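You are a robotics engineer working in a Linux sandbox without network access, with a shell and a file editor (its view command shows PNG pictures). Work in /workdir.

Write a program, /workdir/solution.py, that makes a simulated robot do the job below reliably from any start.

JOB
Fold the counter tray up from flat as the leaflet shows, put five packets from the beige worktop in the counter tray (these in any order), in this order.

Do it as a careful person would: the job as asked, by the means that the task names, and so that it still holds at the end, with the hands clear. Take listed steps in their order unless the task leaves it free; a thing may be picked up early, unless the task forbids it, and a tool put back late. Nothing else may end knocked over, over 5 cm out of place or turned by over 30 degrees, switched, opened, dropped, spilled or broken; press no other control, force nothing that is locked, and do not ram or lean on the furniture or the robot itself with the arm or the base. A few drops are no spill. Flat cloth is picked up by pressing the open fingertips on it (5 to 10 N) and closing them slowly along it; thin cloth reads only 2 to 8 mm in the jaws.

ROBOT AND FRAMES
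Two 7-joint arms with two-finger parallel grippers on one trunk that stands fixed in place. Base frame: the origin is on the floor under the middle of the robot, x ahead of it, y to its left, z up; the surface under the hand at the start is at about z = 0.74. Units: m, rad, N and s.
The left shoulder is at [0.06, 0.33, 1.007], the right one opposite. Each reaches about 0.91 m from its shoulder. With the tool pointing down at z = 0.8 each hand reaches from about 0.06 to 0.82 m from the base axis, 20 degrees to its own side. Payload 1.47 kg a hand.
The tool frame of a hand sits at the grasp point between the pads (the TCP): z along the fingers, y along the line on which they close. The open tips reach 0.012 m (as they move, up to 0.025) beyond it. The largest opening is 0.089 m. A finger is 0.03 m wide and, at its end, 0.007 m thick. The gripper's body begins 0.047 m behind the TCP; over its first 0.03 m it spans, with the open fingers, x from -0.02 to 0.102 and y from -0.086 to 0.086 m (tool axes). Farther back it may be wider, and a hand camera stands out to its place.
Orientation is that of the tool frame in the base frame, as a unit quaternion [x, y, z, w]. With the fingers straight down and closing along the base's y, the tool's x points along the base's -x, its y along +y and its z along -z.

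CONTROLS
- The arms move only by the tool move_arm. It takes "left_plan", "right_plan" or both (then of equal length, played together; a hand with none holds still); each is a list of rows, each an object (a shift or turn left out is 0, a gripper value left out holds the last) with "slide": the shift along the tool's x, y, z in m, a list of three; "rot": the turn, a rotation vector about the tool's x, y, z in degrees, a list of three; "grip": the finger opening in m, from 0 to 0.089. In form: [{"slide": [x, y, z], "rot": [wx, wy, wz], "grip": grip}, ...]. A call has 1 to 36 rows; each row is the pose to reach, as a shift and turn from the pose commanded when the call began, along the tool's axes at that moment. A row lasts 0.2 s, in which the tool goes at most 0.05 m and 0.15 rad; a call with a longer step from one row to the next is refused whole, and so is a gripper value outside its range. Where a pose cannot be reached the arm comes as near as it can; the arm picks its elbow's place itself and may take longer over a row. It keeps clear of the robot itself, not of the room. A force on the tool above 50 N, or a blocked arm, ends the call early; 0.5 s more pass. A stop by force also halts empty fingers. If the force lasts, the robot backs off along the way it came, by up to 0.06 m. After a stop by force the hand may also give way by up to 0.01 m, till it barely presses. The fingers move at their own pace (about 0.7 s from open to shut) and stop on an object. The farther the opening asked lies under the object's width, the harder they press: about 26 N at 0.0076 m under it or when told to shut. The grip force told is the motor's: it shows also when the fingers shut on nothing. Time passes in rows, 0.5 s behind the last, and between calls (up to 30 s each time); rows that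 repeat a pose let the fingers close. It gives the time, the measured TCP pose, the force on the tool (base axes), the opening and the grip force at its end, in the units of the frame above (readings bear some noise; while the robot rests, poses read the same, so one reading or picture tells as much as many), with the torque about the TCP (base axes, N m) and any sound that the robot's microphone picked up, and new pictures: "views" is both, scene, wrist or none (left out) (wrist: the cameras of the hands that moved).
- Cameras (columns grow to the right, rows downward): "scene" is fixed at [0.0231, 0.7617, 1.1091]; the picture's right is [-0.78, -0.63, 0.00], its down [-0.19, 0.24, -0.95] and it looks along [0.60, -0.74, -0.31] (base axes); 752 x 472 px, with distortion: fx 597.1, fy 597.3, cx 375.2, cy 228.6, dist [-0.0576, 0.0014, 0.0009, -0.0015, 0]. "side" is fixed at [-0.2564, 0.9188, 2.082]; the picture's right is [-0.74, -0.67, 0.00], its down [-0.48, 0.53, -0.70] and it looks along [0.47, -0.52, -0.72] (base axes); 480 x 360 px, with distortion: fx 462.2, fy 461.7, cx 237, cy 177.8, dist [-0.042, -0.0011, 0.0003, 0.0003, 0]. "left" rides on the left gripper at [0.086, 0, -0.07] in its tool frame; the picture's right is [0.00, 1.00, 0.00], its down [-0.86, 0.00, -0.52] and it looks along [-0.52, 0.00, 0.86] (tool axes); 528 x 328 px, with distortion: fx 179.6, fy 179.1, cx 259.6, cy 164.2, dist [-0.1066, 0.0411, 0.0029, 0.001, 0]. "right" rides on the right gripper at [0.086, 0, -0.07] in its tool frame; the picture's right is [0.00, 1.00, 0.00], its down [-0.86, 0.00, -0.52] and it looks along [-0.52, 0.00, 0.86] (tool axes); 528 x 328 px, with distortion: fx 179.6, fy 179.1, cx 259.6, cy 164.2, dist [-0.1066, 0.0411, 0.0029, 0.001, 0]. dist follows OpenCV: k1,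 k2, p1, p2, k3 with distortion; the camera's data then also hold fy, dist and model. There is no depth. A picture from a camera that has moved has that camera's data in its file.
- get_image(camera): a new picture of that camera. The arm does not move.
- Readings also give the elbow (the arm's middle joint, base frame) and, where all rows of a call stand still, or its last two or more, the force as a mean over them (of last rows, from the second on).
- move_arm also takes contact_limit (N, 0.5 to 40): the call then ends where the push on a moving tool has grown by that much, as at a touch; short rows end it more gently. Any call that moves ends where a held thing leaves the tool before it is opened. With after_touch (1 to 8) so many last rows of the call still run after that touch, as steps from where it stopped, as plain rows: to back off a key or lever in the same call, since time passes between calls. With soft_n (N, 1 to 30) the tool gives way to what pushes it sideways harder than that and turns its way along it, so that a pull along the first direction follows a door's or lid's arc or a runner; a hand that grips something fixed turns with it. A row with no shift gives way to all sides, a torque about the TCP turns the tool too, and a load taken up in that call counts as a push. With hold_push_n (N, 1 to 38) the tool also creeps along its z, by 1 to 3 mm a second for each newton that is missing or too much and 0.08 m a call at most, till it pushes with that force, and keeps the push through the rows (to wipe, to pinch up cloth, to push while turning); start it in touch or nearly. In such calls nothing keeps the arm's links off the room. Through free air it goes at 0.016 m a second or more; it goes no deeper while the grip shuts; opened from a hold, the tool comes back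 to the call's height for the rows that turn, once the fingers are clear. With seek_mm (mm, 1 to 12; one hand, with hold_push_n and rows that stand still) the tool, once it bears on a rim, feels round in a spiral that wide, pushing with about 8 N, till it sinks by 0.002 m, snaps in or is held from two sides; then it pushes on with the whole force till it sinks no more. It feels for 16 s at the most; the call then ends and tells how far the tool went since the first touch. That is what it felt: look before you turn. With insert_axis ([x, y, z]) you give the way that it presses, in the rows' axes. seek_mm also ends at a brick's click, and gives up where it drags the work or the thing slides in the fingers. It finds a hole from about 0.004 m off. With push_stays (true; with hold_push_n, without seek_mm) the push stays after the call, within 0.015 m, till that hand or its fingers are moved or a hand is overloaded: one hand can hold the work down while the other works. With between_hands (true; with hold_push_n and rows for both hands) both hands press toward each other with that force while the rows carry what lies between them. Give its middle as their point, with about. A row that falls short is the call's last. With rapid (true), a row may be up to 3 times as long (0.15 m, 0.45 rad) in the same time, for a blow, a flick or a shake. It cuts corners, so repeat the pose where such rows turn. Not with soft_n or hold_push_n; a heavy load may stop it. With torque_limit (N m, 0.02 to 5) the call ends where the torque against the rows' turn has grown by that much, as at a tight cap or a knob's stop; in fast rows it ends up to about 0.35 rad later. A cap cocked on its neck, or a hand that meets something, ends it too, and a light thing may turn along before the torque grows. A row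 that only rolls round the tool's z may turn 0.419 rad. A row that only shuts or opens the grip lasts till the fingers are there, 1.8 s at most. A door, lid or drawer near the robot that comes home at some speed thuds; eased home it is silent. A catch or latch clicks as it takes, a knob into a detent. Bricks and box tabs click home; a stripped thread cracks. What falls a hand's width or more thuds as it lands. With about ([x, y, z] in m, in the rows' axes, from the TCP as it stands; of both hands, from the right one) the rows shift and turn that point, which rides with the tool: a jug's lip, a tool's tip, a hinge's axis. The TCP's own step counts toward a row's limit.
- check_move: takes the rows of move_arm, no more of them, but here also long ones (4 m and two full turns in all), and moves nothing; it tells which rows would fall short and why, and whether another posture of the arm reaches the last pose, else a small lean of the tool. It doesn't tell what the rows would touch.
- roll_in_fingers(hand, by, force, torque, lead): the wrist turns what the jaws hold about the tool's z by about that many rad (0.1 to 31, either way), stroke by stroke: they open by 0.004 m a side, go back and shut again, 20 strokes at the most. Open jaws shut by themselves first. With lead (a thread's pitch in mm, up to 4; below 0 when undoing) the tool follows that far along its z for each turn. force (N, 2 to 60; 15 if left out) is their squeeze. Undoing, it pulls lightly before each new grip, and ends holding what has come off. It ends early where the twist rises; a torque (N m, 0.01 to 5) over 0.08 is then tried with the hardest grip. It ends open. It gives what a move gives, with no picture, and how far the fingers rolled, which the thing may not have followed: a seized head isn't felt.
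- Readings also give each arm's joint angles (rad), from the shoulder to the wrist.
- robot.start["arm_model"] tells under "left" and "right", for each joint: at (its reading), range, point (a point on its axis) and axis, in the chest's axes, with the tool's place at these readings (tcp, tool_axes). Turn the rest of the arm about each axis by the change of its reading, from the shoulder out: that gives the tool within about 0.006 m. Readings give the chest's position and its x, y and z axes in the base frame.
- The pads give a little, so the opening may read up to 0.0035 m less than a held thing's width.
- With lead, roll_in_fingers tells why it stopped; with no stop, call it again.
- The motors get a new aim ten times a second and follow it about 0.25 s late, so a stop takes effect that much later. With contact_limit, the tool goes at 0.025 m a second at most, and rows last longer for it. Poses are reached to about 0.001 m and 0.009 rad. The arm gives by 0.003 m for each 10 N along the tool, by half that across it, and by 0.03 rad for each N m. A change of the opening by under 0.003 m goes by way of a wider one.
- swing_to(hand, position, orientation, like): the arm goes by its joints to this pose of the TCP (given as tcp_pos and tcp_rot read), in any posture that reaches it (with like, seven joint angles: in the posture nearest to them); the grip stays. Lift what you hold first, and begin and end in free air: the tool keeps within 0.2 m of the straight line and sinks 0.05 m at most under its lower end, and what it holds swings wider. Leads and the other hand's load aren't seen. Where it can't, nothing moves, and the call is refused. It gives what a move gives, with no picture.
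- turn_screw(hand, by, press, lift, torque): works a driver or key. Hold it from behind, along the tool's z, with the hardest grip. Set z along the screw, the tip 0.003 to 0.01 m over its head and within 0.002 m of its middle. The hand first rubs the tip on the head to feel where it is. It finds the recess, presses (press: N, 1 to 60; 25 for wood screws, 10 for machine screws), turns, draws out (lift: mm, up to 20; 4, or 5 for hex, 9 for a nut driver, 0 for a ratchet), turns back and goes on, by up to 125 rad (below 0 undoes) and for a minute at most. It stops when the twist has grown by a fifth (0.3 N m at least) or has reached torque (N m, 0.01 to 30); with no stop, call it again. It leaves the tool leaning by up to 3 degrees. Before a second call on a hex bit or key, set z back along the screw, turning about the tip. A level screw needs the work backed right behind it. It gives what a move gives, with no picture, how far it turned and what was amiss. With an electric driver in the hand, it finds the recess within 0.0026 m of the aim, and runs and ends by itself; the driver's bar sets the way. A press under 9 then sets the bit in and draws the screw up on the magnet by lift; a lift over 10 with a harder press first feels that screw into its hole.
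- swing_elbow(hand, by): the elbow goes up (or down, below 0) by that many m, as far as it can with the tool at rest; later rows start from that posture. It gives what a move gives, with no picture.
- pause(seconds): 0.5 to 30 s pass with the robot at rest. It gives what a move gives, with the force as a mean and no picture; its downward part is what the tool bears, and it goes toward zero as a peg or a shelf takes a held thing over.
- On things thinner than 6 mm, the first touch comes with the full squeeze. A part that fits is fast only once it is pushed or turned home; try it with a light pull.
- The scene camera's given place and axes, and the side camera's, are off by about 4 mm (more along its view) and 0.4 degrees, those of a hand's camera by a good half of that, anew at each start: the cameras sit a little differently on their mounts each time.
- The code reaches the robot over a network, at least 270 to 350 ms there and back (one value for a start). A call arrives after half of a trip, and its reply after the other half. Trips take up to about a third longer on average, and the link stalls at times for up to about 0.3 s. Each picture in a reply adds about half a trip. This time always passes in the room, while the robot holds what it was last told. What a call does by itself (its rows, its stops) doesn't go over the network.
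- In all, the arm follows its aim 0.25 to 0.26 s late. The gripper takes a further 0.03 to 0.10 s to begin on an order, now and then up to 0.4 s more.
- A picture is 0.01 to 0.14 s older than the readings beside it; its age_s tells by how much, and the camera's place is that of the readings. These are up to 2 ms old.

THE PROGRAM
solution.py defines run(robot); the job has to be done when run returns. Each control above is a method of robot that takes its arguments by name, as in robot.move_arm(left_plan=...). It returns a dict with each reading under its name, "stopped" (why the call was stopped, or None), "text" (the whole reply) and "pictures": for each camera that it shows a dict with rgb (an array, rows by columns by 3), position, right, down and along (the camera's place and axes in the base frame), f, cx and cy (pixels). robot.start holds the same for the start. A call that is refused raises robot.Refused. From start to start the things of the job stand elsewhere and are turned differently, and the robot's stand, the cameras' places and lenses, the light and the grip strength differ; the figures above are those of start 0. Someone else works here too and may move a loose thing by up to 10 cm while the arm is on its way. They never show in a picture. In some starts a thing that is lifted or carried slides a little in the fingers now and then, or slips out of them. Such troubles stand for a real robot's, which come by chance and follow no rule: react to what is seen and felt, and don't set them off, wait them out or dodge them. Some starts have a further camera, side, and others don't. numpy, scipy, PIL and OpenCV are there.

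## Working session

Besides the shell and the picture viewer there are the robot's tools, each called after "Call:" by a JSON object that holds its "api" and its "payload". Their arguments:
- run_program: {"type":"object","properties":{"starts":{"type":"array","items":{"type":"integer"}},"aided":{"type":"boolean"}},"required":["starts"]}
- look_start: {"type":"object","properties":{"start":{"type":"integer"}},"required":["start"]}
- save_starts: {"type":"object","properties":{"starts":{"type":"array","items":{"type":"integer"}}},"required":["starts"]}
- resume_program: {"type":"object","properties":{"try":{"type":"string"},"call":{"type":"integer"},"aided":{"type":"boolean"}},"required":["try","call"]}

Start 0 reads:
time: 0.0
left_tcp_pos: [0.3641, 0.2856, 1.0803]
left_tcp_rot: [0.0, 1.0, 0.0, 0.0]
left_contact_force: [0.2, 0.4, 0.1]
left_torque: [0.02, -0.03, -0.03]
left_finger_gap: 0.0889
left_gripper_force: 0.1
left_joint angles: [0.557, -0.614, -0.29, 2.238, -0.166, 1.499, -2.813]
left_elbow: [-0.0396, 0.4115, 1.2755]
right_tcp_pos: [0.4438, -0.1311, 1.0516]
right_tcp_rot: [0.0, 1.0, 0.0, 0.0]
right_contact_force: [0.2, 0.2, 0.5]
right_torque: [0.0, 0.01, 0.05]
right_finger_gap: 0.0887
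right_gripper_force: 0.0
right_joint angles: [0.972, -0.18, -0.452, 1.97, -0.08, 1.333, -2.595]
right_elbow: [0.0768, -0.3508, 1.3022]
chest position: [-0.0, -0.0, 1.007]
chest axes: [[1.0, 0.0, 0.0], [0.0, 1.0, 0.0], [0.0, 0.0, 1.0]]
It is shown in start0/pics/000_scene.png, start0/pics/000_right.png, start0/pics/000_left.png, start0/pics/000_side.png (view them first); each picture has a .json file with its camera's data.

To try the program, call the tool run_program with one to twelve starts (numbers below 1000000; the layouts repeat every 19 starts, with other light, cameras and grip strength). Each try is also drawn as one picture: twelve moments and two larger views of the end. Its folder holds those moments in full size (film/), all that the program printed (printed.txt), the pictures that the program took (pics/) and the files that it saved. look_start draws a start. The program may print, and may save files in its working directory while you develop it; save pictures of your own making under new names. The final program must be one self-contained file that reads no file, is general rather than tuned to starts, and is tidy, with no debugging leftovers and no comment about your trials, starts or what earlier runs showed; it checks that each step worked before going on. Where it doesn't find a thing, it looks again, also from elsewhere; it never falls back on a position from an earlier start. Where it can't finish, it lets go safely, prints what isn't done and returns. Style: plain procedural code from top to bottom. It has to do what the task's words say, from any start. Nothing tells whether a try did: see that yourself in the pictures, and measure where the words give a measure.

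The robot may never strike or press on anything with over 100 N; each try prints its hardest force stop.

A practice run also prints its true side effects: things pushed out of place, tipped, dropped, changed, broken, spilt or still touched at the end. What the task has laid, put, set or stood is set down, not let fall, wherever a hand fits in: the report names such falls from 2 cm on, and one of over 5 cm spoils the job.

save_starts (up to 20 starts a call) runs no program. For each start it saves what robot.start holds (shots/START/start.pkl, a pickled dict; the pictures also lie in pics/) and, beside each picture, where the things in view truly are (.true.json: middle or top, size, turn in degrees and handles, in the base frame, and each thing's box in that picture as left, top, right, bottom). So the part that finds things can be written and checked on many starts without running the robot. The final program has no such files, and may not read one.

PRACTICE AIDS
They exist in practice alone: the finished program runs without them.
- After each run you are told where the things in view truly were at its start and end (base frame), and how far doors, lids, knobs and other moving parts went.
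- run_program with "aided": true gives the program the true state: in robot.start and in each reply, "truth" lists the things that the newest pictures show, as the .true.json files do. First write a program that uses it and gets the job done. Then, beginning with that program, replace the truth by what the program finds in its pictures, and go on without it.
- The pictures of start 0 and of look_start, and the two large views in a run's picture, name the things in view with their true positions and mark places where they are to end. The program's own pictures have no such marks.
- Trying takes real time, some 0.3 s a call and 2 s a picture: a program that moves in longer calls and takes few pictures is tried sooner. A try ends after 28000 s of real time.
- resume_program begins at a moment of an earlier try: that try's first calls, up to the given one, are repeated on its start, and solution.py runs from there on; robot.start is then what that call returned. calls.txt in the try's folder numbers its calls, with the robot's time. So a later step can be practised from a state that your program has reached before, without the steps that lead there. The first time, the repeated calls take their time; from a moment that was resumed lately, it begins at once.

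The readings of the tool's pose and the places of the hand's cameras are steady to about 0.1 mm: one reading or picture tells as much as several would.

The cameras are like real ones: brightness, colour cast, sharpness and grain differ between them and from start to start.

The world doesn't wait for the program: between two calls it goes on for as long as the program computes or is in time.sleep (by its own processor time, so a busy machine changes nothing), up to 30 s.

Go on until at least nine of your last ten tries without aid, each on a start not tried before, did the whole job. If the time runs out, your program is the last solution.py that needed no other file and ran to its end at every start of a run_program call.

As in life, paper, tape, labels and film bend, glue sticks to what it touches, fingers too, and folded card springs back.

```bash
cd /workdir; ls -laR . | head -50; cat start0/pics/*.json; nproc; free -g; python3 -c "import cv2, scipy, numpy; print(cv2.__version__, scipy.__version__, numpy.__version__)"; pip list 2>/dev/null
```

```text
.:
total 16
drwxr-xr-x  4 agent agent 4096 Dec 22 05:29 .
drwxr-xr-x 22 root  root  4096 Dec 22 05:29 ..
drwxr-xr-x  2 agent agent 4096 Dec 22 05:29 pics
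drwxr-xr-x  3 agent agent 4096 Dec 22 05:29 start0

./pics:
total 8
drwxr-xr-x 2 agent agent 4096 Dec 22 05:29 .
drwxr-xr-x 4 agent agent 4096 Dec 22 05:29 ..

./start0:
total 12
drwxr-xr-x 3 agent agent 4096 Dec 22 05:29 .
drwxr-xr-x 4 agent agent 4096 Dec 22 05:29 ..
drwxr-xr-x 2 agent agent 4096 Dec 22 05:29 pics

./start0/pics:
total 1124
drwxr-xr-x 2 agent agent   4096 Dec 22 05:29 .
drwxr-xr-x 3 agent agent   4096 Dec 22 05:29 ..
-rw-r--r-- 1 agent agent    273 Jan  1  1970 000_left.json
-rw-r--r-- 1 agent agent 231380 Jan  1  1970 000_left.png
-rw-r--r-- 1 agent agent    274 Jan  1  1970 000_right.json
-rw-r--r-- 1 agent agent 227394 Jan  1  1970 000_right.png
-rw-r--r-- 1 agent agent    278 Jan  1  1970 000_scene.json
-rw-r--r-- 1 agent agent 421491 Jan  1  1970 000_scene.png
-rw-r--r-- 1 agent agent    276 Jan  1  1970 000_side.json
-rw-r--r-- 1 agent agent 241543 Jan  1  1970 000_side.png
{"position": [0.2788, 0.2854, 1.1508], "right": [-0.0002, 1.0, -0.001], "down": [0.8564, 0.0007, 0.5162], "along": [0.5162, -0.0007, -0.8564], "f": 179.6, "cx": 259.6, "cy": 164.2, "fy": 179.1, "dist": [-0.1066, 0.0411, 0.0029, 0.001, 0], "model": "radial", "age_s": 0.044}{"position": [0.3581, -0.1313, 1.1216], "right": [0.0001, 1.0, -0.0011], "down": [0.8564, 0.0004, 0.5164], "along": [0.5164, -0.0009, -0.8564], "f": 179.6, "cx": 259.6, "cy": 164.2, "fy": 179.1, "dist": [-0.1066, 0.0411, 0.0029, 0.001, 0], "model": "radial", "age_s": 0.044}{"position": [0.0231, 0.7617, 1.1091], "right": [-0.7762, -0.6305, 0.0], "down": [-0.1931, 0.2378, -0.9519], "along": [0.6002, -0.7389, -0.3063], "f": 597.1, "cx": 375.2, "cy": 228.6, "fy": 597.3, "dist": [-0.0576, 0.0014, 0.0009, -0.0015, 0], "model": "radial", "age_s": 0.053}{"position": [-0.2564, 0.9188, 2.082], "right": [-0.7426, -0.6698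, 0.0], "down": [-0.4798, 0.532, -0.6977], "along": [0.4673, -0.5181, -0.7164], "f": 462.2, "cx": 237.0, "cy": 177.8, "fy": 461.7, "dist": [-0.042, -0.0011, 0.0003, 0.0003, 0], "model": "radial", "age_s": 0.055}2
               total        used        free      shared  buff/cache   available
Mem:               3           0           3           0           0           3
Swap:              0           0           0
4.12.0 1.16.1 2.3.5
```

View /workdir/start0/pics/000_scene.png

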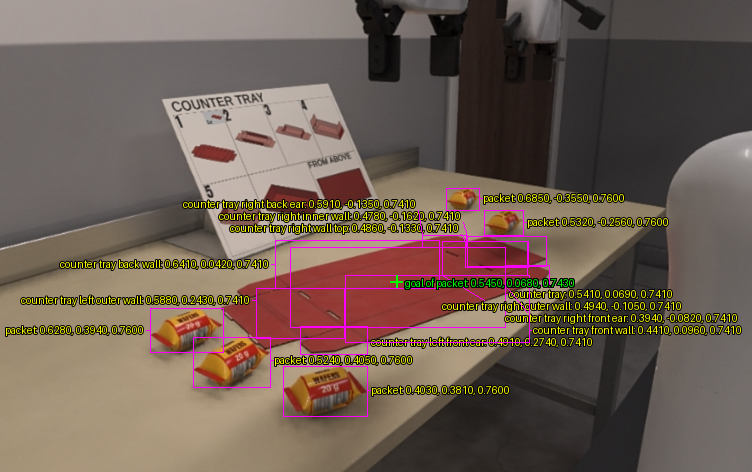

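View /workdir/start0/pics/000_right.png

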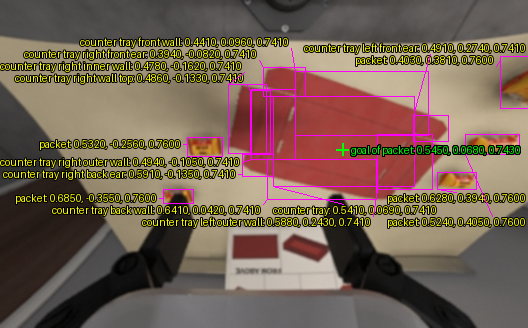

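View /workdir/start0/pics/000_left.png

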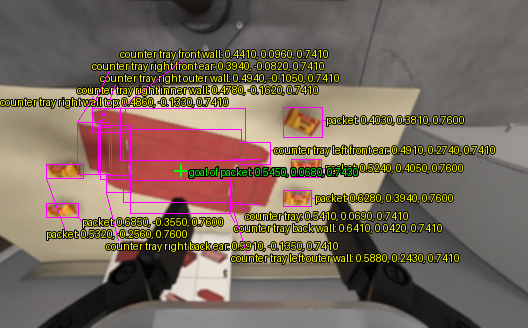

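View /workdir/start0/pics/000_side.png

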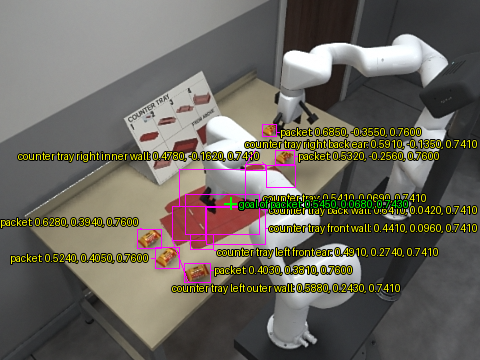

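Call:
{"api": "save_starts", "payload": {"starts": [0,1,2,3,4,5,6,7,8,9,10,11,12,13,14,15,16,17,18]}}

```text
shots/0: start.pkl, pics/000_scene.true.json, pics/000_right.true.json, pics/000_left.true.json, pics/000_side.true.json
shots/1: start.pkl, pics/000_scene.true.json, pics/000_right.true.json, pics/000_left.true.json, pics/000_side.true.json
shots/2: start.pkl, pics/000_scene.true.json, pics/000_right.true.json, pics/000_left.true.json, pics/000_side.true.json
shots/3: start.pkl, pics/000_scene.true.json, pics/000_right.true.json, pics/000_left.true.json, pics/000_side.true.json
shots/4: start.pkl, pics/000_scene.true.json, pics/000_right.true.json, pics/000_left.true.json, pics/000_side.true.json
shots/5: start.pkl, pics/000_scene.true.json, pics/000_right.true.json, pics/000_left.true.json, pics/000_side.true.json
shots/6: start.pkl, pics/000_scene.true.json, pics/000_right.true.json, pics/000_left.true.json, pics/000_side.true.json
shots/7: start.pkl, pics/000_scene.true.json, pics/000_right.true.json, pics/000_left.true.json, pics/000_side.true.json
shots/8: start.pkl, pics/000_scene.true.json, pics/000_right.true.json, pics/000_left.true.json, pics/000_side.true.json
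shots/9: start.pkl, pics/000_scene.true.json, pics/000_right.true.json, pics/000_left.true.json, pics/000_side.true.json
shots/10: start.pkl, pics/000_scene.true.json, pics/000_right.true.json, pics/000_left.true.json, pics/000_side.true.json
shots/11: start.pkl, pics/000_scene.true.json, pics/000_right.true.json, pics/000_left.true.json, pics/000_side.true.json
shots/12: start.pkl, pics/000_scene.true.json, pics/000_right.true.json, pics/000_left.true.json, pics/000_side.true.json
shots/13: start.pkl, pics/000_scene.true.json, pics/000_right.true.json, pics/000_left.true.json, pics/000_side.true.json
shots/14: start.pkl, pics/000_scene.true.json, pics/000_right.true.json, pics/000_left.true.json, pics/000_side.true.json
shots/15: start.pkl, pics/000_scene.true.json, pics/000_right.true.json, pics/000_left.true.json, pics/000_side.true.json
shots/16: start.pkl, pics/000_scene.true.json, pics/000_right.true.json, pics/000_left.true.json, pics/000_side.true.json
shots/17: start.pkl, pics/000_scene.true.json, pics/000_right.true.json, pics/000_left.true.json, pics/000_side.true.json
shots/18: start.pkl, pics/000_scene.true.json, pics/000_right.true.json, pics/000_left.true.json, pics/000_side.true.json
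```

```bash
cd /workdir; ls shots/0 shots/0/pics; cat shots/0/pics/000_scene.true.json; echo; python3 -c "
import pickle
d=pickle.load(open('shots/0/start.pkl','rb'))
for k,v in d.items():
    if k=='pictures':
        for c,p in v.items(): print(c,{kk:(vv if kk!='rgb' else vv.shape) for kk,vv in p.items()})
    else: print(k,repr(v))
"
```

```text
shots/0:
pics
start.pkl

shots/0/pics:
000_left.json
000_left.png
000_left.true.json
000_right.json
000_right.png
000_right.true.json
000_scene.json
000_scene.png
000_scene.true.json
000_side.json
000_side.png
000_side.true.json
{"time_s": 0.0, "things": [{"name": "counter tray", "centre": [0.541, 0.069, 0.741], "size": [0.306, 0.153, 0.003], "yaw": -105.0, "tilt": 0, "foot_top_z": [0.74, 0.743], "box": [290, 247, 505, 327]}, {"name": "packet", "centre": [0.403, 0.381, 0.76], "size": [0.076, 0.044, 0.04], "yaw": -115.0, "tilt": 0, "foot_top_z": [0.74, 0.78], "box": [283, 366, 367, 416]}, {"name": "counter tray inside", "top": [0.545, 0.068, 0.743], "size": [0.262, 0.126], "yaw": -105.0}, {"name": "packet", "centre": [0.628, 0.394, 0.76], "size": [0.076, 0.044, 0.04], "yaw": -93.0, "tilt": 0, "foot_top_z": [0.74, 0.78], "box": [150, 308, 223, 352]}, {"name": "packet", "centre": [0.685, -0.355, 0.76], "size": [0.076, 0.044, 0.04], "yaw": -86.0, "tilt": 0, "foot_top_z": [0.74, 0.78], "box": [446, 188, 479, 210]}, {"name": "packet", "centre": [0.532, -0.256, 0.76], "size": [0.076, 0.044, 0.04], "yaw": -89.0, "tilt": 0, "foot_top_z": [0.74, 0.78], "box": [484, 210, 523, 235]}, {"name": "packet", "centre": [0.524, 0.405, 0.76], "size": [0.076, 0.044, 0.04], "yaw": -85.0, "tilt": 0, "foot_top_z": [0.74, 0.78], "box": [193, 337, 270, 387]}, {"name": "counter tray right wall top", "centre": [0.486, -0.133, 0.741], "moves": "turns", "axis":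 [-0.97, 0.26, 0.0], "pivot": [0.487, -0.13, 0.741], "now": 0.0, "shut_open": [90.0, 0.0], "box": [465, 241, 528, 267]}, {"name": "counter tray right inner wall", "centre": [0.478, -0.162, 0.741], "handles": [[0.474, -0.179, 0.741]], "moves": "turns", "axis": [-0.97, 0.26, 0.0], "pivot": [0.485, -0.136, 0.741], "now": 0.0, "shut_open": [90.0, 0.0], "box": [467, 236, 546, 266]}, {"name": "counter tray right outer wall", "centre": [0.494, -0.105, 0.741], "moves": "turns", "axis": [-0.97, 0.26, 0.0], "pivot": [0.501, -0.079, 0.741], "now": 0.0, "shut_open": [90.0, 0.0], "box": [442, 241, 527, 275]}, {"name": "counter tray right front ear", "centre": [0.394, -0.082, 0.741], "handles": [[0.391, -0.112, 0.741]], "moves": "turns", "axis": [-0.97, 0.26, 0.0], "pivot": [0.402, -0.048, 0.741], "now": 0.0, "shut_open": [90.0, 0.0], "box": [505, 265, 549, 285]}, {"name": "counter tray right back ear", "centre": [0.591, -0.135, 0.741], "handles": [[0.579, -0.163, 0.741]], "moves": "turns", "axis": [-0.97, 0.26, 0.0], "pivot": [0.602, -0.103, 0.741], "now": 0.0, "shut_open": [90.0, 0.0], "box": [422, 235, 466, 247]}, {"name": "counter tray left front ear", "centre": [0.491, 0.274, 0.741], "handles": [[0.503, 0.302, 0.741]], "moves": "turns", "axis": [0.97, -0.26, 0.0], "pivot": [0.48, 0.241, 0.741], "now": 0.0, "shut_open": [90.0, 0.0], "box": [300, 326, 367, 354]}, {"name": "counter tray front wall", "centre": [0.441, 0.096, 0.741], "moves": "turns", "axis": [0.26, 0.97, 0.0], "pivot": [0.467, 0.089, 0.741], "now": 0.0, "shut_open": [90.0, 0.0], "box": [345, 275, 529, 342]}, {"name": "counter tray back wall", "centre": [0.641, 0.042, 0.741], "moves": "turns", "axis": [-0.26, -0.97, 0.0], "pivot": [0.615, 0.049, 0.741], "now": 0.0, "shut_open": [90.0, 0.0], "box": [275, 240, 439, 288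]}, {"name": "counter tray left outer wall", "centre": [0.588, 0.243, 0.741], "moves": "turns", "axis": [0.97, -0.26, 0.0], "pivot": [0.581, 0.217, 0.741], "now": 0.0, "shut_open": [90.0, 0.0], "box": [256, 288, 344, 338]}]}
stopped None
text 'time: 0.0\nleft_tcp_pos: [0.3641, 0.2856, 1.0803]\nleft_tcp_rot: [0.0, 1.0, 0.0, 0.0]\nleft_contact_force: [0.2, 0.4, 0.1]\nleft_torque: [0.02, -0.03, -0.03]\nleft_finger_gap: 0.0889\nleft_gripper_force: 0.1\nleft_joint angles: [0.557, -0.614, -0.29, 2.238, -0.166, 1.499, -2.813]\nleft_elbow: [-0.0396, 0.4115, 1.2755]\nright_tcp_pos: [0.4438, -0.1311, 1.0516]\nright_tcp_rot: [0.0, 1.0, 0.0, 0.0]\nright_contact_force: [0.2, 0.2, 0.5]\nright_torque: [0.0, 0.01, 0.05]\nright_finger_gap: 0.0887\nright_gripper_force: 0.0\nright_joint angles: [0.972, -0.18, -0.452, 1.97, -0.08, 1.333, -2.595]\nright_elbow: [0.0768, -0.3508, 1.3022]\nchest position: [-0.0, -0.0, 1.007]\nchest axes: [[1.0, 0.0, 0.0], [0.0, 1.0, 0.0], [0.0, 0.0, 1.0]]'
time 0.0
left_tcp_pos [0.3641, 0.2856, 1.0803]
left_tcp_rot [0.0, 1.0, 0.0, 0.0]
left_contact_force [0.2, 0.4, 0.1]
left_torque [0.02, -0.03, -0.03]
left_finger_gap 0.0889
left_gripper_force 0.1
left_joint angles [0.557, -0.614, -0.29, 2.238, -0.166, 1.499, -2.813]
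left_elbow [-0.0396, 0.4115, 1.2755]
right_tcp_pos [0.4438, -0.1311, 1.0516]
right_tcp_rot [0.0, 1.0, 0.0, 0.0]
right_contact_force [0.2, 0.2, 0.5]
right_torque [0.0, 0.01, 0.05]
right_finger_gap 0.0887
right_gripper_force 0.0
right_joint angles [0.972, -0.18, -0.452, 1.97, -0.08, 1.333, -2.595]
right_elbow [0.0768, -0.3508, 1.3022]
chest position [-0.0, -0.0, 1.007]
chest axes [[1.0, 0.0, 0.0], [0.0, 1.0, 0.0], [0.0, 0.0, 1.0]]
scene {'position': array([0.0231, 0.7617, 1.1091]), 'right': array([-0.7762, -0.6305,  0.    ]), 'down': array([-0.1931,  0.2378, -0.9519]), 'along': array([ 0.6002, -0.7389, -0.3063]), 'f': 597.1, 'cx': 375.2, 'cy': 228.6, 'fy': 597.3, 'dist': array([-0.0576,  0.0014,  0.0009, -0.0015,  0.    ]), 'model': 'radial', 'age_s': 0.053, 'rgb': (472, 752, 3)}
right {'position': array([ 0.3581, -0.1313,  1.1216]), 'right': array([ 1.0e-04,  1.0e+00, -1.1e-03]), 'down': array([8.564e-01, 4.000e-04, 5.164e-01]), 'along': array([ 0.5164, -0.0009, -0.8564]), 'f': 179.6, 'cx': 259.6, 'cy': 164.2, 'fy': 179.1, 'dist': array([-0.1066,  0.0411,  0.0029,  0.001 ,  0.    ]), 'model': 'radial', 'age_s': 0.044, 'rgb': (328, 528, 3)}
left {'position': array([0.2788, 0.2854, 1.1508]), 'right': array([-2.e-04,  1.e+00, -1.e-03]), 'down': array([8.564e-01, 7.000e-04, 5.162e-01]), 'along': array([ 5.162e-01, -7.000e-04, -8.564e-01]), 'f': 179.6, 'cx': 259.6, 'cy': 164.2, 'fy': 179.1, 'dist': array([-0.1066,  0.0411,  0.0029,  0.001 ,  0.    ]), 'model': 'radial', 'age_s': 0.044, 'rgb': (328, 528, 3)}
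side {'position': array([-0.2564,  0.9188,  2.082 ]), 'right': array([-0.7426, -0.6698,  0.    ]), 'down': array([-0.4798,  0.532 , -0.6977]), 'along': array([ 0.4673, -0.5181, -0.7164]), 'f': 462.2, 'cx': 237.0, 'cy': 177.8, 'fy': 461.7, 'dist': array([-0.042 , -0.0011,  0.0003,  0.0003,  0.    ]), 'model': 'radial', 'age_s': 0.055, 'rgb': (360, 480, 3)}
arm_model {'left': {'at': [0.55589, -0.61366, -0.29007, 2.23769, -0.16581, 1.49854, -2.81277], 'range': [[-3.05433, 3.05433], [-2.02458, 2.05949], [-3.05433, 3.05433], [-0.05236, 3.15905], [-3.05433, 3.05433], [-1.65806, 3.10669], [-3.05433, 3.05433]], 'point': [[0.06, 0.33, 0.0], [0.06, 0.33, 0.0], [-0.0833, 0.419, 0.2395], [-0.0405, 0.4101, 0.2685], [0.2922, 0.3102, 0.3201], [0.2922, 0.3102, 0.3201], [0.3641, 0.2856, 0.2231]], 'axis': [[0.0, 0.0, -1.0], [0.5278, 0.8494, 0.0], [0.4891, -0.3039, -0.8175], [0.3071, 0.9373, -0.1647], [-0.944, 0.322, 0.0721], [0.3228, 0.9465, 0.0], [0.0, 0.0001, 1.0]], 'slides': [False, False, False, False, False, False, False], 'tcp': [0.3642, 0.2856, 0.0733], 'tool_axes': [[-1.0, -0.0001, 0.0], [-0.0001, 1.0, -0.0001], [0.0, -0.0001, -1.0]]}, 'right': {'at': [0.97215, -0.17942, -0.45117, 1.97048, -0.08011, 1.33378, -2.59548], 'range': [[-3.05433, 3.05433], [-2.02458, 2.05949], [-3.05433, 3.05433], [-0.05236, 3.15905], [-3.05433, 3.05433], [-1.65806, 3.10669], [-3.05433, 3.05433]], 'point': [[0.06, -0.33, 0.0], [0.06, -0.33, 0.0], [0.0305, -0.3732, 0.2883], [0.0756, -0.3477, 0.2967], [0.3789, -0.1707, 0.2914], [0.3789, -0.1707, 0.2914], [0.4438, -0.1312, 0.1944]], 'axis': [[0.0, 0.0, 1.0], [-0.8261, 0.5636, 0.0], [-0.1006, -0.1475, 0.9839], [-0.5016, 0.8616, 0.0778], [0.8307, 0.5048, -0.2349], [-0.5193, 0.8546, 0.0001], [-0.0001, 0.0, -1.0]], 'slides': [False, False, False, False, False,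 False, False], 'tcp': [0.4438, -0.1312, 0.0446], 'tool_axes': [[-1.0, 0.0001, 0.0001], [0.0001, 1.0, 0.0], [-0.0001, 0.0, -1.0]]}}
```

View /workdir/shots/0/pics/000_scene.png

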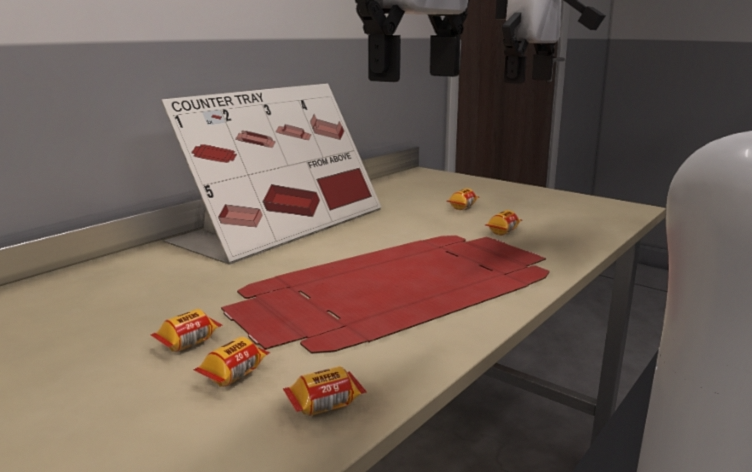

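```bash
cd /workdir; mkdir -p tmp; cat > tmp/sum.py <<'E'
import json,glob,pickle,numpy as np,cv2
for s in range(19):
    th={}
    pk=set()
    for f in glob.glob(f'shots/{s}/pics/*.true.json'):
        for t in json.load(open(f))['things']:
            if t['name']=='packet': pk.add((tuple(t['centre']),tuple(t['size']),t['yaw']))
            else: th[t['name']]=t
    d=pickle.load(open(f'shots/{s}/start.pkl','rb'))
    print(s,th['counter tray']['centre'],th['counter tray']['size'],th['counter tray']['yaw'],th['counter tray inside']['size'],list(d['pictures']),d['left_tcp_pos'],d['right_tcp_pos'],d['chest position'],[n for n in th if not n.startswith('counter tray')])
    for p in sorted(pk): print('    ',p)
ims=[cv2.resize(cv2.imread(f'shots/{s}/pics/000_scene.png'),(501,315),interpolation=cv2.INTER_AREA) for s in range(19)]
ims.append(ims[0]*0)
for i,im in enumerate(ims): cv2.putText(im,str(i),(5,25),0,0.9,(0,255,255),2)
cv2.imwrite('tmp/all_a.png',np.vstack([np.hstack(ims[i:i+3]) for i in range(0,9,3)]))
cv2.imwrite('tmp/all_b.png',np.vstack([np.hstack(ims[i:i+3]) for i in range(9,18,3)]+[np.hstack([ims[18],ims[19],ims[19]])]))
E
python3 tmp/sum.py
```

```text
0 [0.541, 0.069, 0.741] [0.306, 0.153, 0.003] -105.0 [0.262, 0.126] ['scene', 'right', 'left', 'side'] [0.3641, 0.2856, 1.0803] [0.4438, -0.1311, 1.0516] [-0.0, -0.0, 1.007] []
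     ((0.403, 0.381, 0.76), (0.076, 0.044, 0.04), -115.0)
     ((0.524, 0.405, 0.76), (0.076, 0.044, 0.04), -85.0)
     ((0.532, -0.256, 0.76), (0.076, 0.044, 0.04), -89.0)
     ((0.628, 0.394, 0.76), (0.076, 0.044, 0.04), -93.0)
     ((0.685, -0.355, 0.76), (0.076, 0.044, 0.04), -86.0)
1 [0.637, 0.084, 0.741] [0.306, 0.153, 0.003] -128.0 [0.262, 0.126] ['scene', 'right', 'left', 'side'] [0.3002, 0.6503, 1.0425] [0.4576, -0.0691, 1.0362] [0.0001, 0.0001, 1.007] []
     ((0.503, -0.229, 0.76), (0.076, 0.044, 0.04), -59.0)
     ((0.509, 0.39, 0.76), (0.076, 0.044, 0.04), -82.0)
     ((0.595, 0.409, 0.76), (0.076, 0.044, 0.04), -118.0)
     ((0.62, -0.347, 0.76), (0.076, 0.044, 0.04), -93.0)
     ((0.708, 0.396, 0.76), (0.076, 0.044, 0.04), -71.0)
2 [0.56, -0.008, 0.741] [0.306, 0.153, 0.003] 95.0 [0.262, 0.126] ['scene', 'right', 'left', 'side'] [0.4305, 0.1698, 1.0125] [0.4312, -0.1679, 1.0035] [0.0001, 0.0, 1.0071] []
     ((0.458, 0.342, 0.76), (0.076, 0.044, 0.04), -96.0)
     ((0.473, -0.378, 0.76), (0.076, 0.044, 0.04), -61.0)
     ((0.569, 0.354, 0.76), (0.076, 0.044, 0.04), -82.0)
     ((0.702, -0.295, 0.76), (0.076, 0.044, 0.04), -93.0)
     ((0.716, 0.296, 0.76), (0.076, 0.044, 0.04), -57.0)
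3 [0.597, 0.04, 0.741] [0.306, 0.153, 0.003] -113.0 [0.262, 0.126] ['scene', 'right', 'left', 'side'] [0.4869, 0.3647, 0.9776] [0.3855, -0.0688, 1.0812] [0.0001, -0.0001, 1.007] []
     ((0.455, 0.416, 0.76), (0.076, 0.044, 0.04), -97.0)
     ((0.472, -0.268, 0.76), (0.076, 0.044, 0.04), -111.0)
     ((0.553, 0.356, 0.76), (0.076, 0.044, 0.04), -106.0)
     ((0.565, -0.295, 0.76), (0.076, 0.044, 0.04), -85.0)
     ((0.695, 0.38, 0.76), (0.076, 0.044, 0.04), -88.0)
4 [0.581, -0.022, 0.741] [0.306, 0.153, 0.003] 68.0 [0.262, 0.126] ['scene', 'right', 'left', 'side'] [0.4424, 0.2608, 1.028] [0.4476, -0.118, 1.0448] [-0.0, -0.0002, 1.0069] []
     ((0.441, 0.365, 0.76), (0.076, 0.044, 0.04), -97.0)
     ((0.509, 0.263, 0.76), (0.076, 0.044, 0.04), -64.0)
     ((0.51, -0.358, 0.76), (0.076, 0.044, 0.04), -98.0)
     ((0.7, 0.298, 0.76), (0.076, 0.044, 0.04), -86.0)
     ((0.719, -0.268, 0.76), (0.076, 0.044, 0.04), -93.0)
5 [0.54, -0.093, 0.741] [0.306, 0.153, 0.003] 94.0 [0.262, 0.126] ['scene', 'right', 'left', 'side'] [0.4384, 0.1481, 1.0516] [0.4685, -0.2014, 0.9892] [-0.0, 0.0002, 1.0071] []
     ((0.364, 0.252, 0.76), (0.076, 0.044, 0.04), -87.0)
     ((0.393, -0.398, 0.76), (0.076, 0.044, 0.04), -114.0)
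     ((0.497, -0.447, 0.76), (0.076, 0.044, 0.04), -79.0)
     ((0.535, 0.248, 0.76), (0.076, 0.044, 0.04), -84.0)
     ((0.688, 0.205, 0.76), (0.076, 0.044, 0.04), -97.0)
6 [0.536, 0.137, 0.741] [0.306, 0.153, 0.003] -79.0 [0.262, 0.126] ['scene', 'right', 'left', 'side'] [0.4479, 0.4312, 1.0498] [0.4556, -0.0822, 0.9864] [0.0001, -0.0, 1.007] []
     ((0.449, 0.506, 0.76), (0.076, 0.044, 0.04), -79.0)
     ((0.454, -0.242, 0.76), (0.076, 0.044, 0.04), -64.0)
     ((0.539, 0.466, 0.76), (0.076, 0.044, 0.04), -92.0)
     ((0.614, -0.205, 0.76), (0.076, 0.044, 0.04), -91.0)
     ((0.71, 0.428, 0.76), (0.076, 0.044, 0.04), -111.0)
7 [0.528, 0.044, 0.741] [0.306, 0.153, 0.003] -106.0 [0.262, 0.126] ['scene', 'right', 'left', 'side'] [0.3666, 0.2823, 1.0814] [0.3845, -0.0743, 1.0597] [-0.0, 0.0, 1.007] []
     ((0.397, 0.29, 0.76), (0.076, 0.044, 0.04), -108.0)
     ((0.4, 0.437, 0.76), (0.076, 0.044, 0.04), -103.0)
     ((0.419, -0.334, 0.76), (0.076, 0.044, 0.04), -77.0)
     ((0.616, -0.302, 0.76), (0.076, 0.044, 0.04), -66.0)
     ((0.644, 0.433, 0.76), (0.076, 0.044, 0.04), -88.0)
8 [0.481, -0.005, 0.741] [0.306, 0.153, 0.003] 106.0 [0.262, 0.126] ['scene', 'right', 'left', 'side'] [0.417, 0.2005, 1.0141] [0.4314, -0.1676, 1.0369] [0.0001, 0.0, 1.0072] []
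     ((0.321, 0.381, 0.76), (0.076, 0.044, 0.04), -93.0)
     ((0.394, -0.4, 0.76), (0.076, 0.044, 0.04), -106.0)
     ((0.455, 0.349, 0.76), (0.076, 0.044, 0.04), -111.0)
     ((0.564, -0.337, 0.76), (0.076, 0.044, 0.04), -67.0)
     ((0.664, 0.336, 0.76), (0.076, 0.044, 0.04), -93.0)
9 [0.517, 0.157, 0.741] [0.306, 0.153, 0.003] 77.0 [0.262, 0.126] ['scene', 'right', 'left', 'side'] [0.4738, 0.411, 1.0824] [0.4575, -0.0703, 0.9968] [-0.0001, -0.0, 1.007] []
     ((0.398, 0.465, 0.76), (0.076, 0.044, 0.04), -90.0)
     ((0.472, -0.281, 0.76), (0.076, 0.044, 0.04), -61.0)
     ((0.525, 0.501, 0.76), (0.076, 0.044, 0.04), -109.0)
     ((0.646, -0.246, 0.76), (0.076, 0.044, 0.04), -52.0)
     ((0.679, 0.47, 0.76), (0.076, 0.044, 0.04), -63.0)
10 [0.509, -0.016, 0.741] [0.306, 0.153, 0.003] 104.0 [0.262, 0.126] ['scene', 'right', 'left', 'side'] [0.4876, 0.2177, 1.0038] [0.43, -0.1714, 1.0137] [0.0, 0.0, 1.007] []
     ((0.417, 0.362, 0.76), (0.076, 0.044, 0.04), -96.0)
     ((0.433, -0.336, 0.76), (0.076, 0.044, 0.04), -100.0)
     ((0.512, 0.327, 0.76), (0.076, 0.044, 0.04), -85.0)
     ((0.624, -0.371, 0.76), (0.076, 0.044, 0.04), -84.0)
     ((0.706, 0.231, 0.76), (0.076, 0.044, 0.04), -80.0)
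11 [0.554, -0.014, 0.741] [0.306, 0.153, 0.003] -92.0 [0.262, 0.126] ['scene', 'right', 'left', 'side'] [0.4585, 0.2053, 1.0218] [0.4145, -0.2064, 1.044] [-0.0001, 0.0001, 1.0068] []
     ((0.385, 0.3, 0.76), (0.076, 0.044, 0.04), -92.0)
     ((0.448, -0.35, 0.76), (0.076, 0.044, 0.04), -110.0)
     ((0.473, 0.312, 0.76), (0.076, 0.044, 0.04), -98.0)
     ((0.69, -0.396, 0.76), (0.076, 0.044, 0.04), -114.0)
     ((0.693, 0.258, 0.76), (0.076, 0.044, 0.04), -98.0)
12 [0.617, 0.002, 0.741] [0.306, 0.153, 0.003] -95.0 [0.262, 0.126] ['scene', 'right', 'left', 'side'] [0.4698, 0.2544, 0.9901] [0.3804, -0.0937, 1.0772] [-0.0, -0.0, 1.0069] []
     ((0.433, 0.334, 0.76), (0.076, 0.044, 0.04), -91.0)
     ((0.499, -0.339, 0.76), (0.076, 0.044, 0.04), -122.0)
     ((0.504, 0.363, 0.76), (0.076, 0.044, 0.04), -77.0)
     ((0.715, -0.289, 0.76), (0.076, 0.044, 0.04), -120.0)
     ((0.769, 0.326, 0.76), (0.076, 0.044, 0.04), -49.0)
13 [0.585, 0.008, 0.741] [0.306, 0.153, 0.003] -91.0 [0.262, 0.126] ['scene', 'right', 'left', 'side'] [0.425, 0.1831, 1.044] [0.4273, -0.1776, 1.0228] [0.0, -0.0, 1.007] []
     ((0.458, -0.302, 0.76), (0.076, 0.044, 0.04), -79.0)
     ((0.463, 0.286, 0.76), (0.076, 0.044, 0.04), -81.0)
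     ((0.541, 0.342, 0.76), (0.076, 0.044, 0.04), -91.0)
     ((0.654, -0.437, 0.76), (0.076, 0.044, 0.04), -61.0)
     ((0.735, 0.294, 0.76), (0.076, 0.044, 0.04), -80.0)
14 [0.482, 0.109, 0.741] [0.306, 0.153, 0.003] -89.0 [0.262, 0.126] ['scene', 'right', 'left', 'side'] [0.4418, 0.3001, 1.041] [0.4598, -0.0538, 1.0253] [0.0001, 0.0, 1.0071] []
     ((0.441, 0.436, 0.76), (0.076, 0.044, 0.04), -73.0)
     ((0.458, -0.247, 0.76), (0.076, 0.044, 0.04), -70.0)
     ((0.52, 0.41, 0.76), (0.076, 0.044, 0.04), -94.0)
     ((0.593, -0.199, 0.76), (0.076, 0.044, 0.04), -125.0)
     ((0.669, 0.262, 0.76), (0.076, 0.044, 0.04), -88.0)
15 [0.566, -0.051, 0.741] [0.306, 0.153, 0.003] -108.0 [0.262, 0.126] ['scene', 'right', 'left', 'side'] [0.4742, 0.203, 0.9742] [0.422, -0.1902, 1.0507] [-0.0, 0.0, 1.0071] []
     ((0.517, 0.245, 0.76), (0.076, 0.044, 0.04), -67.0)
     ((0.576, -0.496, 0.76), (0.076, 0.044, 0.04), -110.0)
     ((0.607, 0.275, 0.76), (0.076, 0.044, 0.04), -97.0)
     ((0.675, -0.35, 0.76), (0.076, 0.044, 0.04), -97.0)
     ((0.739, 0.286, 0.76), (0.076, 0.044, 0.04), -84.0)
16 [0.571, -0.002, 0.741] [0.306, 0.153, 0.003] -111.0 [0.262, 0.126] ['scene', 'right', 'left', 'side'] [0.392, 0.2464, 1.0822] [0.4304, -0.17, 1.0393] [0.0, 0.0, 1.007] []
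     ((0.373, 0.333, 0.76), (0.076, 0.044, 0.04), -87.0)
     ((0.449, 0.326, 0.76), (0.076, 0.044, 0.04), -100.0)
     ((0.476, -0.366, 0.76), (0.076, 0.044, 0.04), -110.0)
     ((0.549, 0.314, 0.76), (0.076, 0.044, 0.04), -85.0)
     ((0.631, -0.332, 0.76), (0.076, 0.044, 0.04), -69.0)
17 [0.522, -0.101, 0.741] [0.306, 0.153, 0.003] -83.0 [0.262, 0.126] ['scene', 'right', 'left', 'side'] [0.5333, 0.2056, 0.9839] [0.3873, -0.2536, 1.0826] [-0.0003, 0.0002, 1.007] []
     ((0.424, 0.224, 0.76), (0.076, 0.044, 0.04), -64.0)
     ((0.495, -0.452, 0.76), (0.076, 0.044, 0.04), -83.0)
     ((0.507, 0.244, 0.76), (0.076, 0.044, 0.04), -77.0)
     ((0.662, 0.278, 0.76), (0.076, 0.044, 0.04), -122.0)
     ((0.689, -0.425, 0.76), (0.076, 0.044, 0.04), -98.0)
18 [0.645, 0.074, 0.741] [0.306, 0.153, 0.003] -81.0 [0.262, 0.126] ['scene', 'right', 'left', 'side'] [0.3066, 0.6456, 0.987] [0.4509, -0.104, 1.0199] [-0.0002, -0.0, 1.007] []
     ((0.477, 0.433, 0.76), (0.076, 0.044, 0.04), -96.0)
     ((0.513, -0.34, 0.76), (0.076, 0.044, 0.04), -123.0)
     ((0.625, 0.406, 0.76), (0.076, 0.044, 0.04), -96.0)
     ((0.79, -0.3, 0.76), (0.076, 0.044, 0.04), -54.0)
     ((0.821, 0.397, 0.76), (0.076, 0.044, 0.04), -79.0)
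```

View /workdir/tmp/all_a.png

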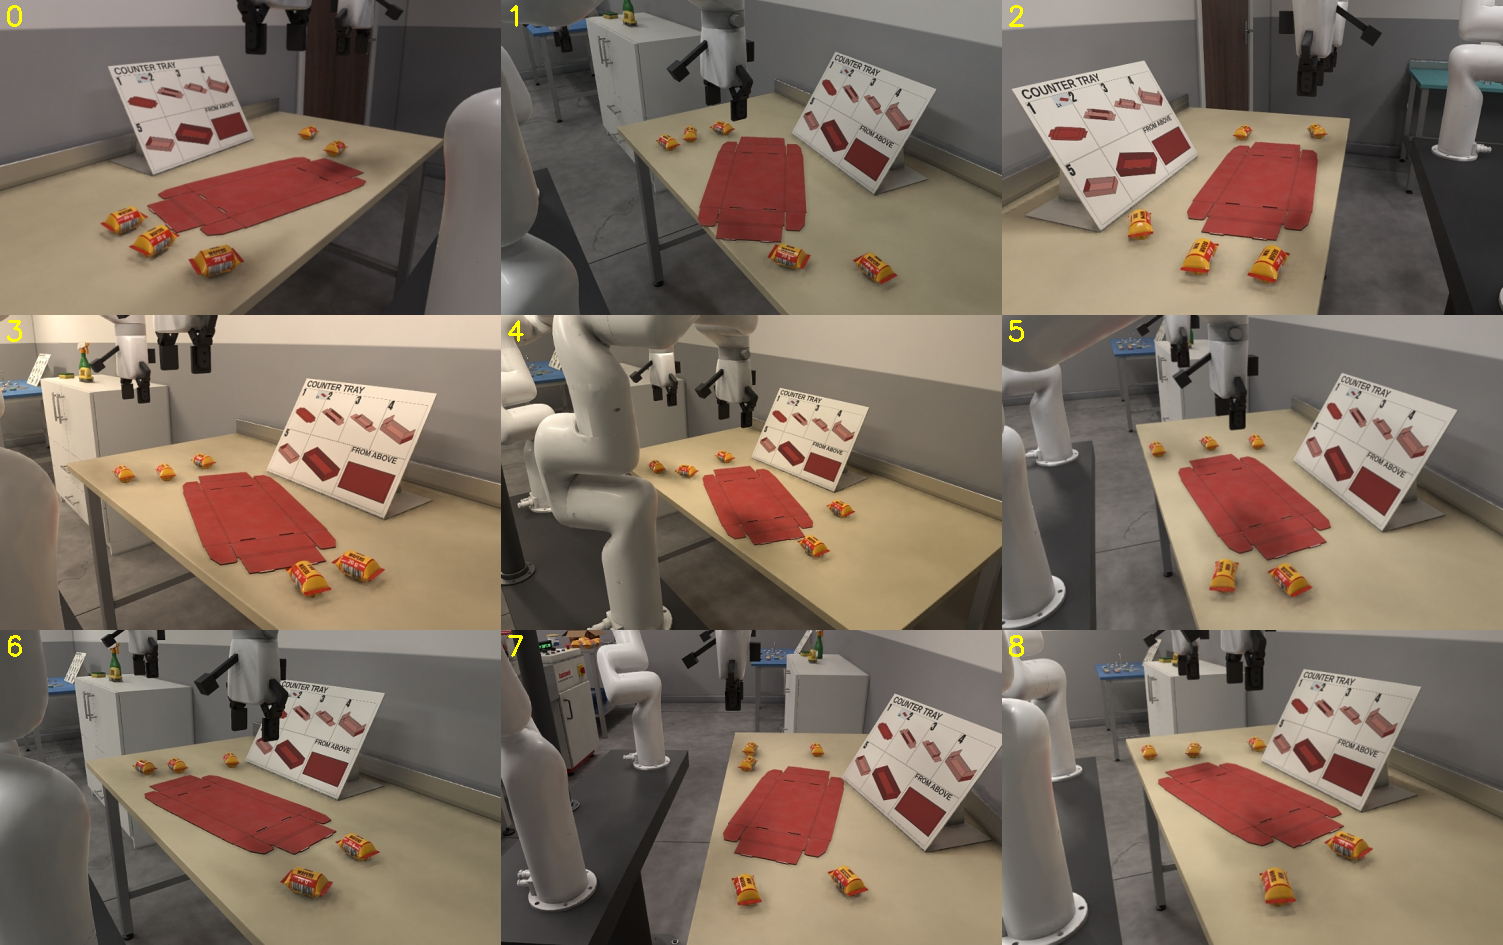

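View /workdir/tmp/all_b.png

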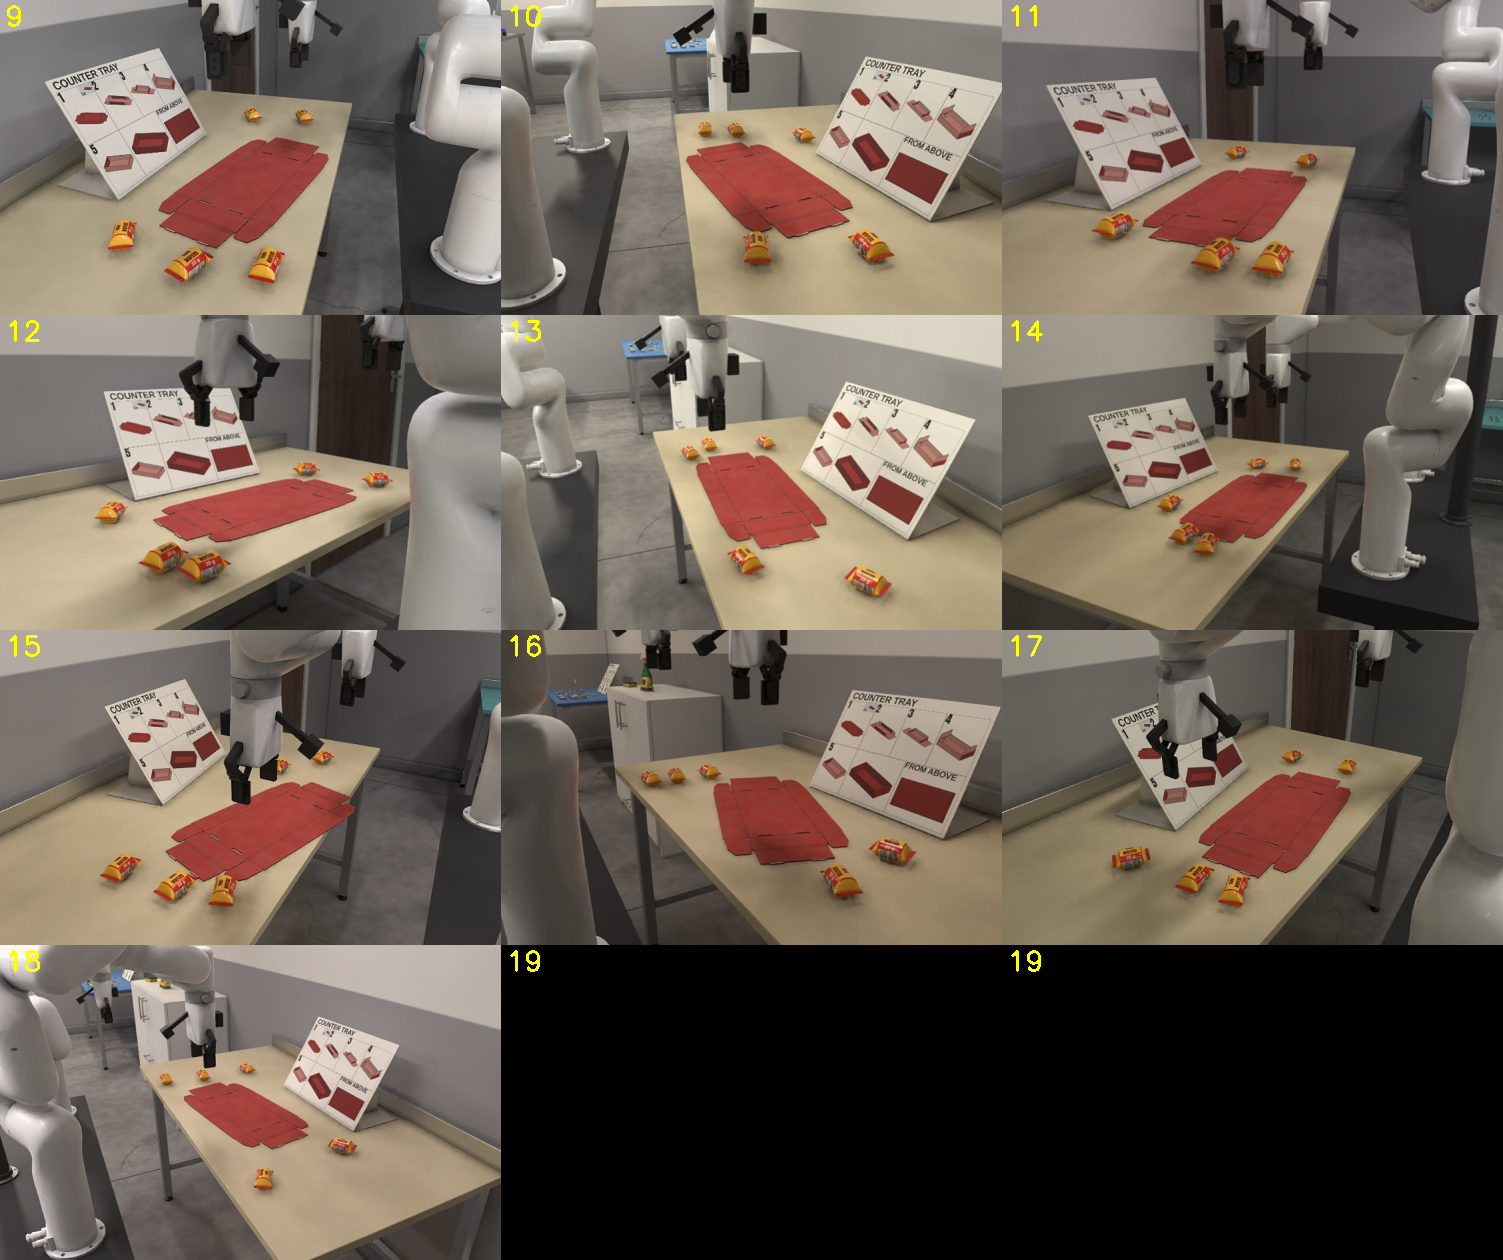

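```bash
cd /workdir; cat > tmp/leaf.py <<'E'
import cv2,numpy as np,json,glob
im=cv2.imread('shots/16/pics/000_scene.png')
src=np.float32([[527,90],[751,114],[665,312],[465,238]])
H=cv2.getPerspectiveTransform(src,np.float32([[20,20],[1180,20],[1180,840],[20,840]]))
cv2.imwrite('tmp/leaf.png',cv2.warpPerspective(im,H,(1200,860),flags=cv2.INTER_CUBIC))
# geometry in tray frame
import collections
G=collections.defaultdict(list)
for s in range(19):
    th={}
    for f in glob.glob(f'shots/{s}/pics/*.true.json'):
        for t in json.load(open(f))['things']: th[t['name']]=t
    c=np.array(th['counter tray']['centre']); a=np.radians(th['counter tray']['yaw'])
    R=np.array([[np.cos(a),-np.sin(a),0],[np.sin(a),np.cos(a),0],[0,0,1]])
    for n,t in th.items():
        if n=='packet':continue
        for k in ('centre','pivot','top'):
            if k in t: G[n,k].append(R.T@(np.array(t[k])-c))
        if 'handles' in t: G[n,'h'].append(R.T@(np.array(t['handles'][0])-c))
        if 'axis' in t: G[n,'axis'].append(R.T@(np.array(t['axis'])))
for k in sorted(G): print(k,len(G[k]),np.round(np.mean(G[k],0),4),np.round(np.std(G[k],0),4))
E
python3 tmp/leaf.py
```

```text
('counter tray', 'centre') 19 [0. 0. 0.] [0. 0. 0.]
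('counter tray back wall', 'axis') 9 [ 1.0028e+00 -6.0000e-04  0.0000e+00] [0.0023 0.0074 0.    ]
('counter tray back wall', 'centre') 9 [-1.000e-04  1.032e-01  0.000e+00] [0.0008 0.0004 0.    ]
('counter tray back wall', 'pivot') 9 [0.0002 0.0765 0.    ] [0.0006 0.0005 0.    ]
('counter tray front wall', 'axis') 11 [-1.0006e+00  2.0000e-04  0.0000e+00] [0.0029 0.0051 0.    ]
('counter tray front wall', 'centre') 11 [-1.000e-04 -1.034e-01  0.000e+00] [0.0006 0.0004 0.    ]
('counter tray front wall', 'pivot') 11 [-0.0001 -0.0767  0.    ] [0.0004 0.0005 0.    ]
('counter tray inside', 'top') 19 [0.     0.0039 0.002 ] [0.0004 0.0005 0.    ]
('counter tray left back ear', 'axis') 9 [0.0012 1.0012 0.    ] [0.0066 0.0031 0.    ]
('counter tray left back ear', 'centre') 9 [-0.1843  0.1018  0.    ] [0.0007 0.0011 0.    ]
('counter tray left back ear', 'h') 9 [-0.2145  0.0976  0.    ] [0.0008 0.0013 0.    ]
('counter tray left back ear', 'pivot') 9 [-0.1501  0.1039  0.    ] [0.0007 0.0009 0.    ]
('counter tray left front ear', 'axis') 14 [-0.0014  1.0012  0.    ] [0.0056 0.0027 0.    ]
('counter tray left front ear', 'centre') 14 [-0.1842 -0.1022  0.    ] [0.0005 0.001  0.    ]
('counter tray left front ear', 'h') 14 [-0.2144 -0.0981  0.    ] [0.0005 0.001  0.    ]
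('counter tray left front ear', 'pivot') 14 [-0.1499 -0.1041  0.    ] [0.0003 0.0007 0.    ]
('counter tray left inner wall', 'axis') 13 [-7.0000e-04  1.0006e+00  0.0000e+00] [0.0053 0.003  0.    ]
('counter tray left inner wall', 'centre') 13 [-0.2395 -0.0005  0.    ] [0.0004 0.0011 0.    ]
('counter tray left inner wall', 'h') 13 [-0.2575 -0.0003  0.    ] [0.0004 0.0013 0.    ]
('counter tray left inner wall', 'pivot') 13 [-0.2132 -0.0004  0.    ] [0.0004 0.0009 0.    ]
('counter tray left outer wall', 'axis') 17 [-1.0000e-04  1.0007e+00  0.0000e+00] [0.0061 0.0029 0.    ]
('counter tray left outer wall', 'centre') 17 [-1.802e-01 -1.000e-04  0.000e+00] [0.0003 0.0009 0.    ]
('counter tray left outer wall', 'pivot') 17 [-1.534e-01 -1.000e-04  0.000e+00] [0.0003 0.0008 0.    ]
('counter tray left wall top', 'axis') 15 [5.0000e-04 1.0003e+00 0.0000e+00] [0.0059 0.0029 0.    ]
('counter tray left wall top', 'centre') 15 [-2.099e-01 -2.000e-04  0.000e+00] [0.0003 0.0011 0.    ]
('counter tray left wall top', 'pivot') 15 [-0.2064 -0.0003  0.    ] [0.0004 0.0012 0.    ]
('counter tray right back ear', 'axis') 13 [-1.0000e-03 -1.0016e+00  0.0000e+00] [0.0064 0.0027 0.    ]
('counter tray right back ear', 'centre') 13 [0.1843 0.1015 0.    ] [0.0008 0.0011 0.    ]
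('counter tray right back ear', 'h') 13 [0.2143 0.0974 0.    ] [0.0006 0.0012 0.    ]
('counter tray right back ear', 'pivot') 13 [0.15   0.1034 0.    ] [0.0007 0.0009 0.    ]
('counter tray right front ear', 'axis') 15 [-7.0000e-04 -1.0001e+00  0.0000e+00] [0.0056 0.0028 0.    ]
('counter tray right front ear', 'centre') 15 [ 0.1841 -0.1023  0.    ] [0.0006 0.0009 0.    ]
('counter tray right front ear', 'h') 15 [ 0.2144 -0.098   0.    ] [0.0005 0.0009 0.    ]
('counter tray right front ear', 'pivot') 15 [ 0.1498 -0.1041  0.    ] [0.0006 0.0007 0.    ]
('counter tray right inner wall', 'axis') 17 [-1.0000e-04 -1.0009e+00  0.0000e+00] [0.0063 0.0028 0.    ]
('counter tray right inner wall', 'centre') 17 [ 2.392e-01 -1.000e-04  0.000e+00] [0.0003 0.0013 0.    ]
('counter tray right inner wall', 'h') 17 [ 2.572e-01 -2.000e-04  0.000e+00] [0.0004 0.0014 0.    ]
('counter tray right inner wall', 'pivot') 17 [ 2.131e-01 -2.000e-04  0.000e+00] [0.0004 0.0012 0.    ]
('counter tray right outer wall', 'axis') 16 [-0.0012 -1.0003  0.    ] [0.0056 0.0028 0.    ]
('counter tray right outer wall', 'centre') 16 [ 0.1801 -0.0005  0.    ] [0.0003 0.0007 0.    ]
('counter tray right outer wall', 'pivot') 16 [ 0.1531 -0.0003  0.    ] [0.0004 0.0007 0.    ]
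('counter tray right wall top', 'axis') 19 [-3.0000e-04 -1.0009e+00  0.0000e+00] [0.006  0.0029 0.    ]
('counter tray right wall top', 'centre') 19 [ 2.098e-01 -2.000e-04  0.000e+00] [0.0004 0.001  0.    ]
('counter tray right wall top', 'pivot') 19 [ 2.061e-01 -2.000e-04  0.000e+00] [0.0003 0.001  0.    ]
```

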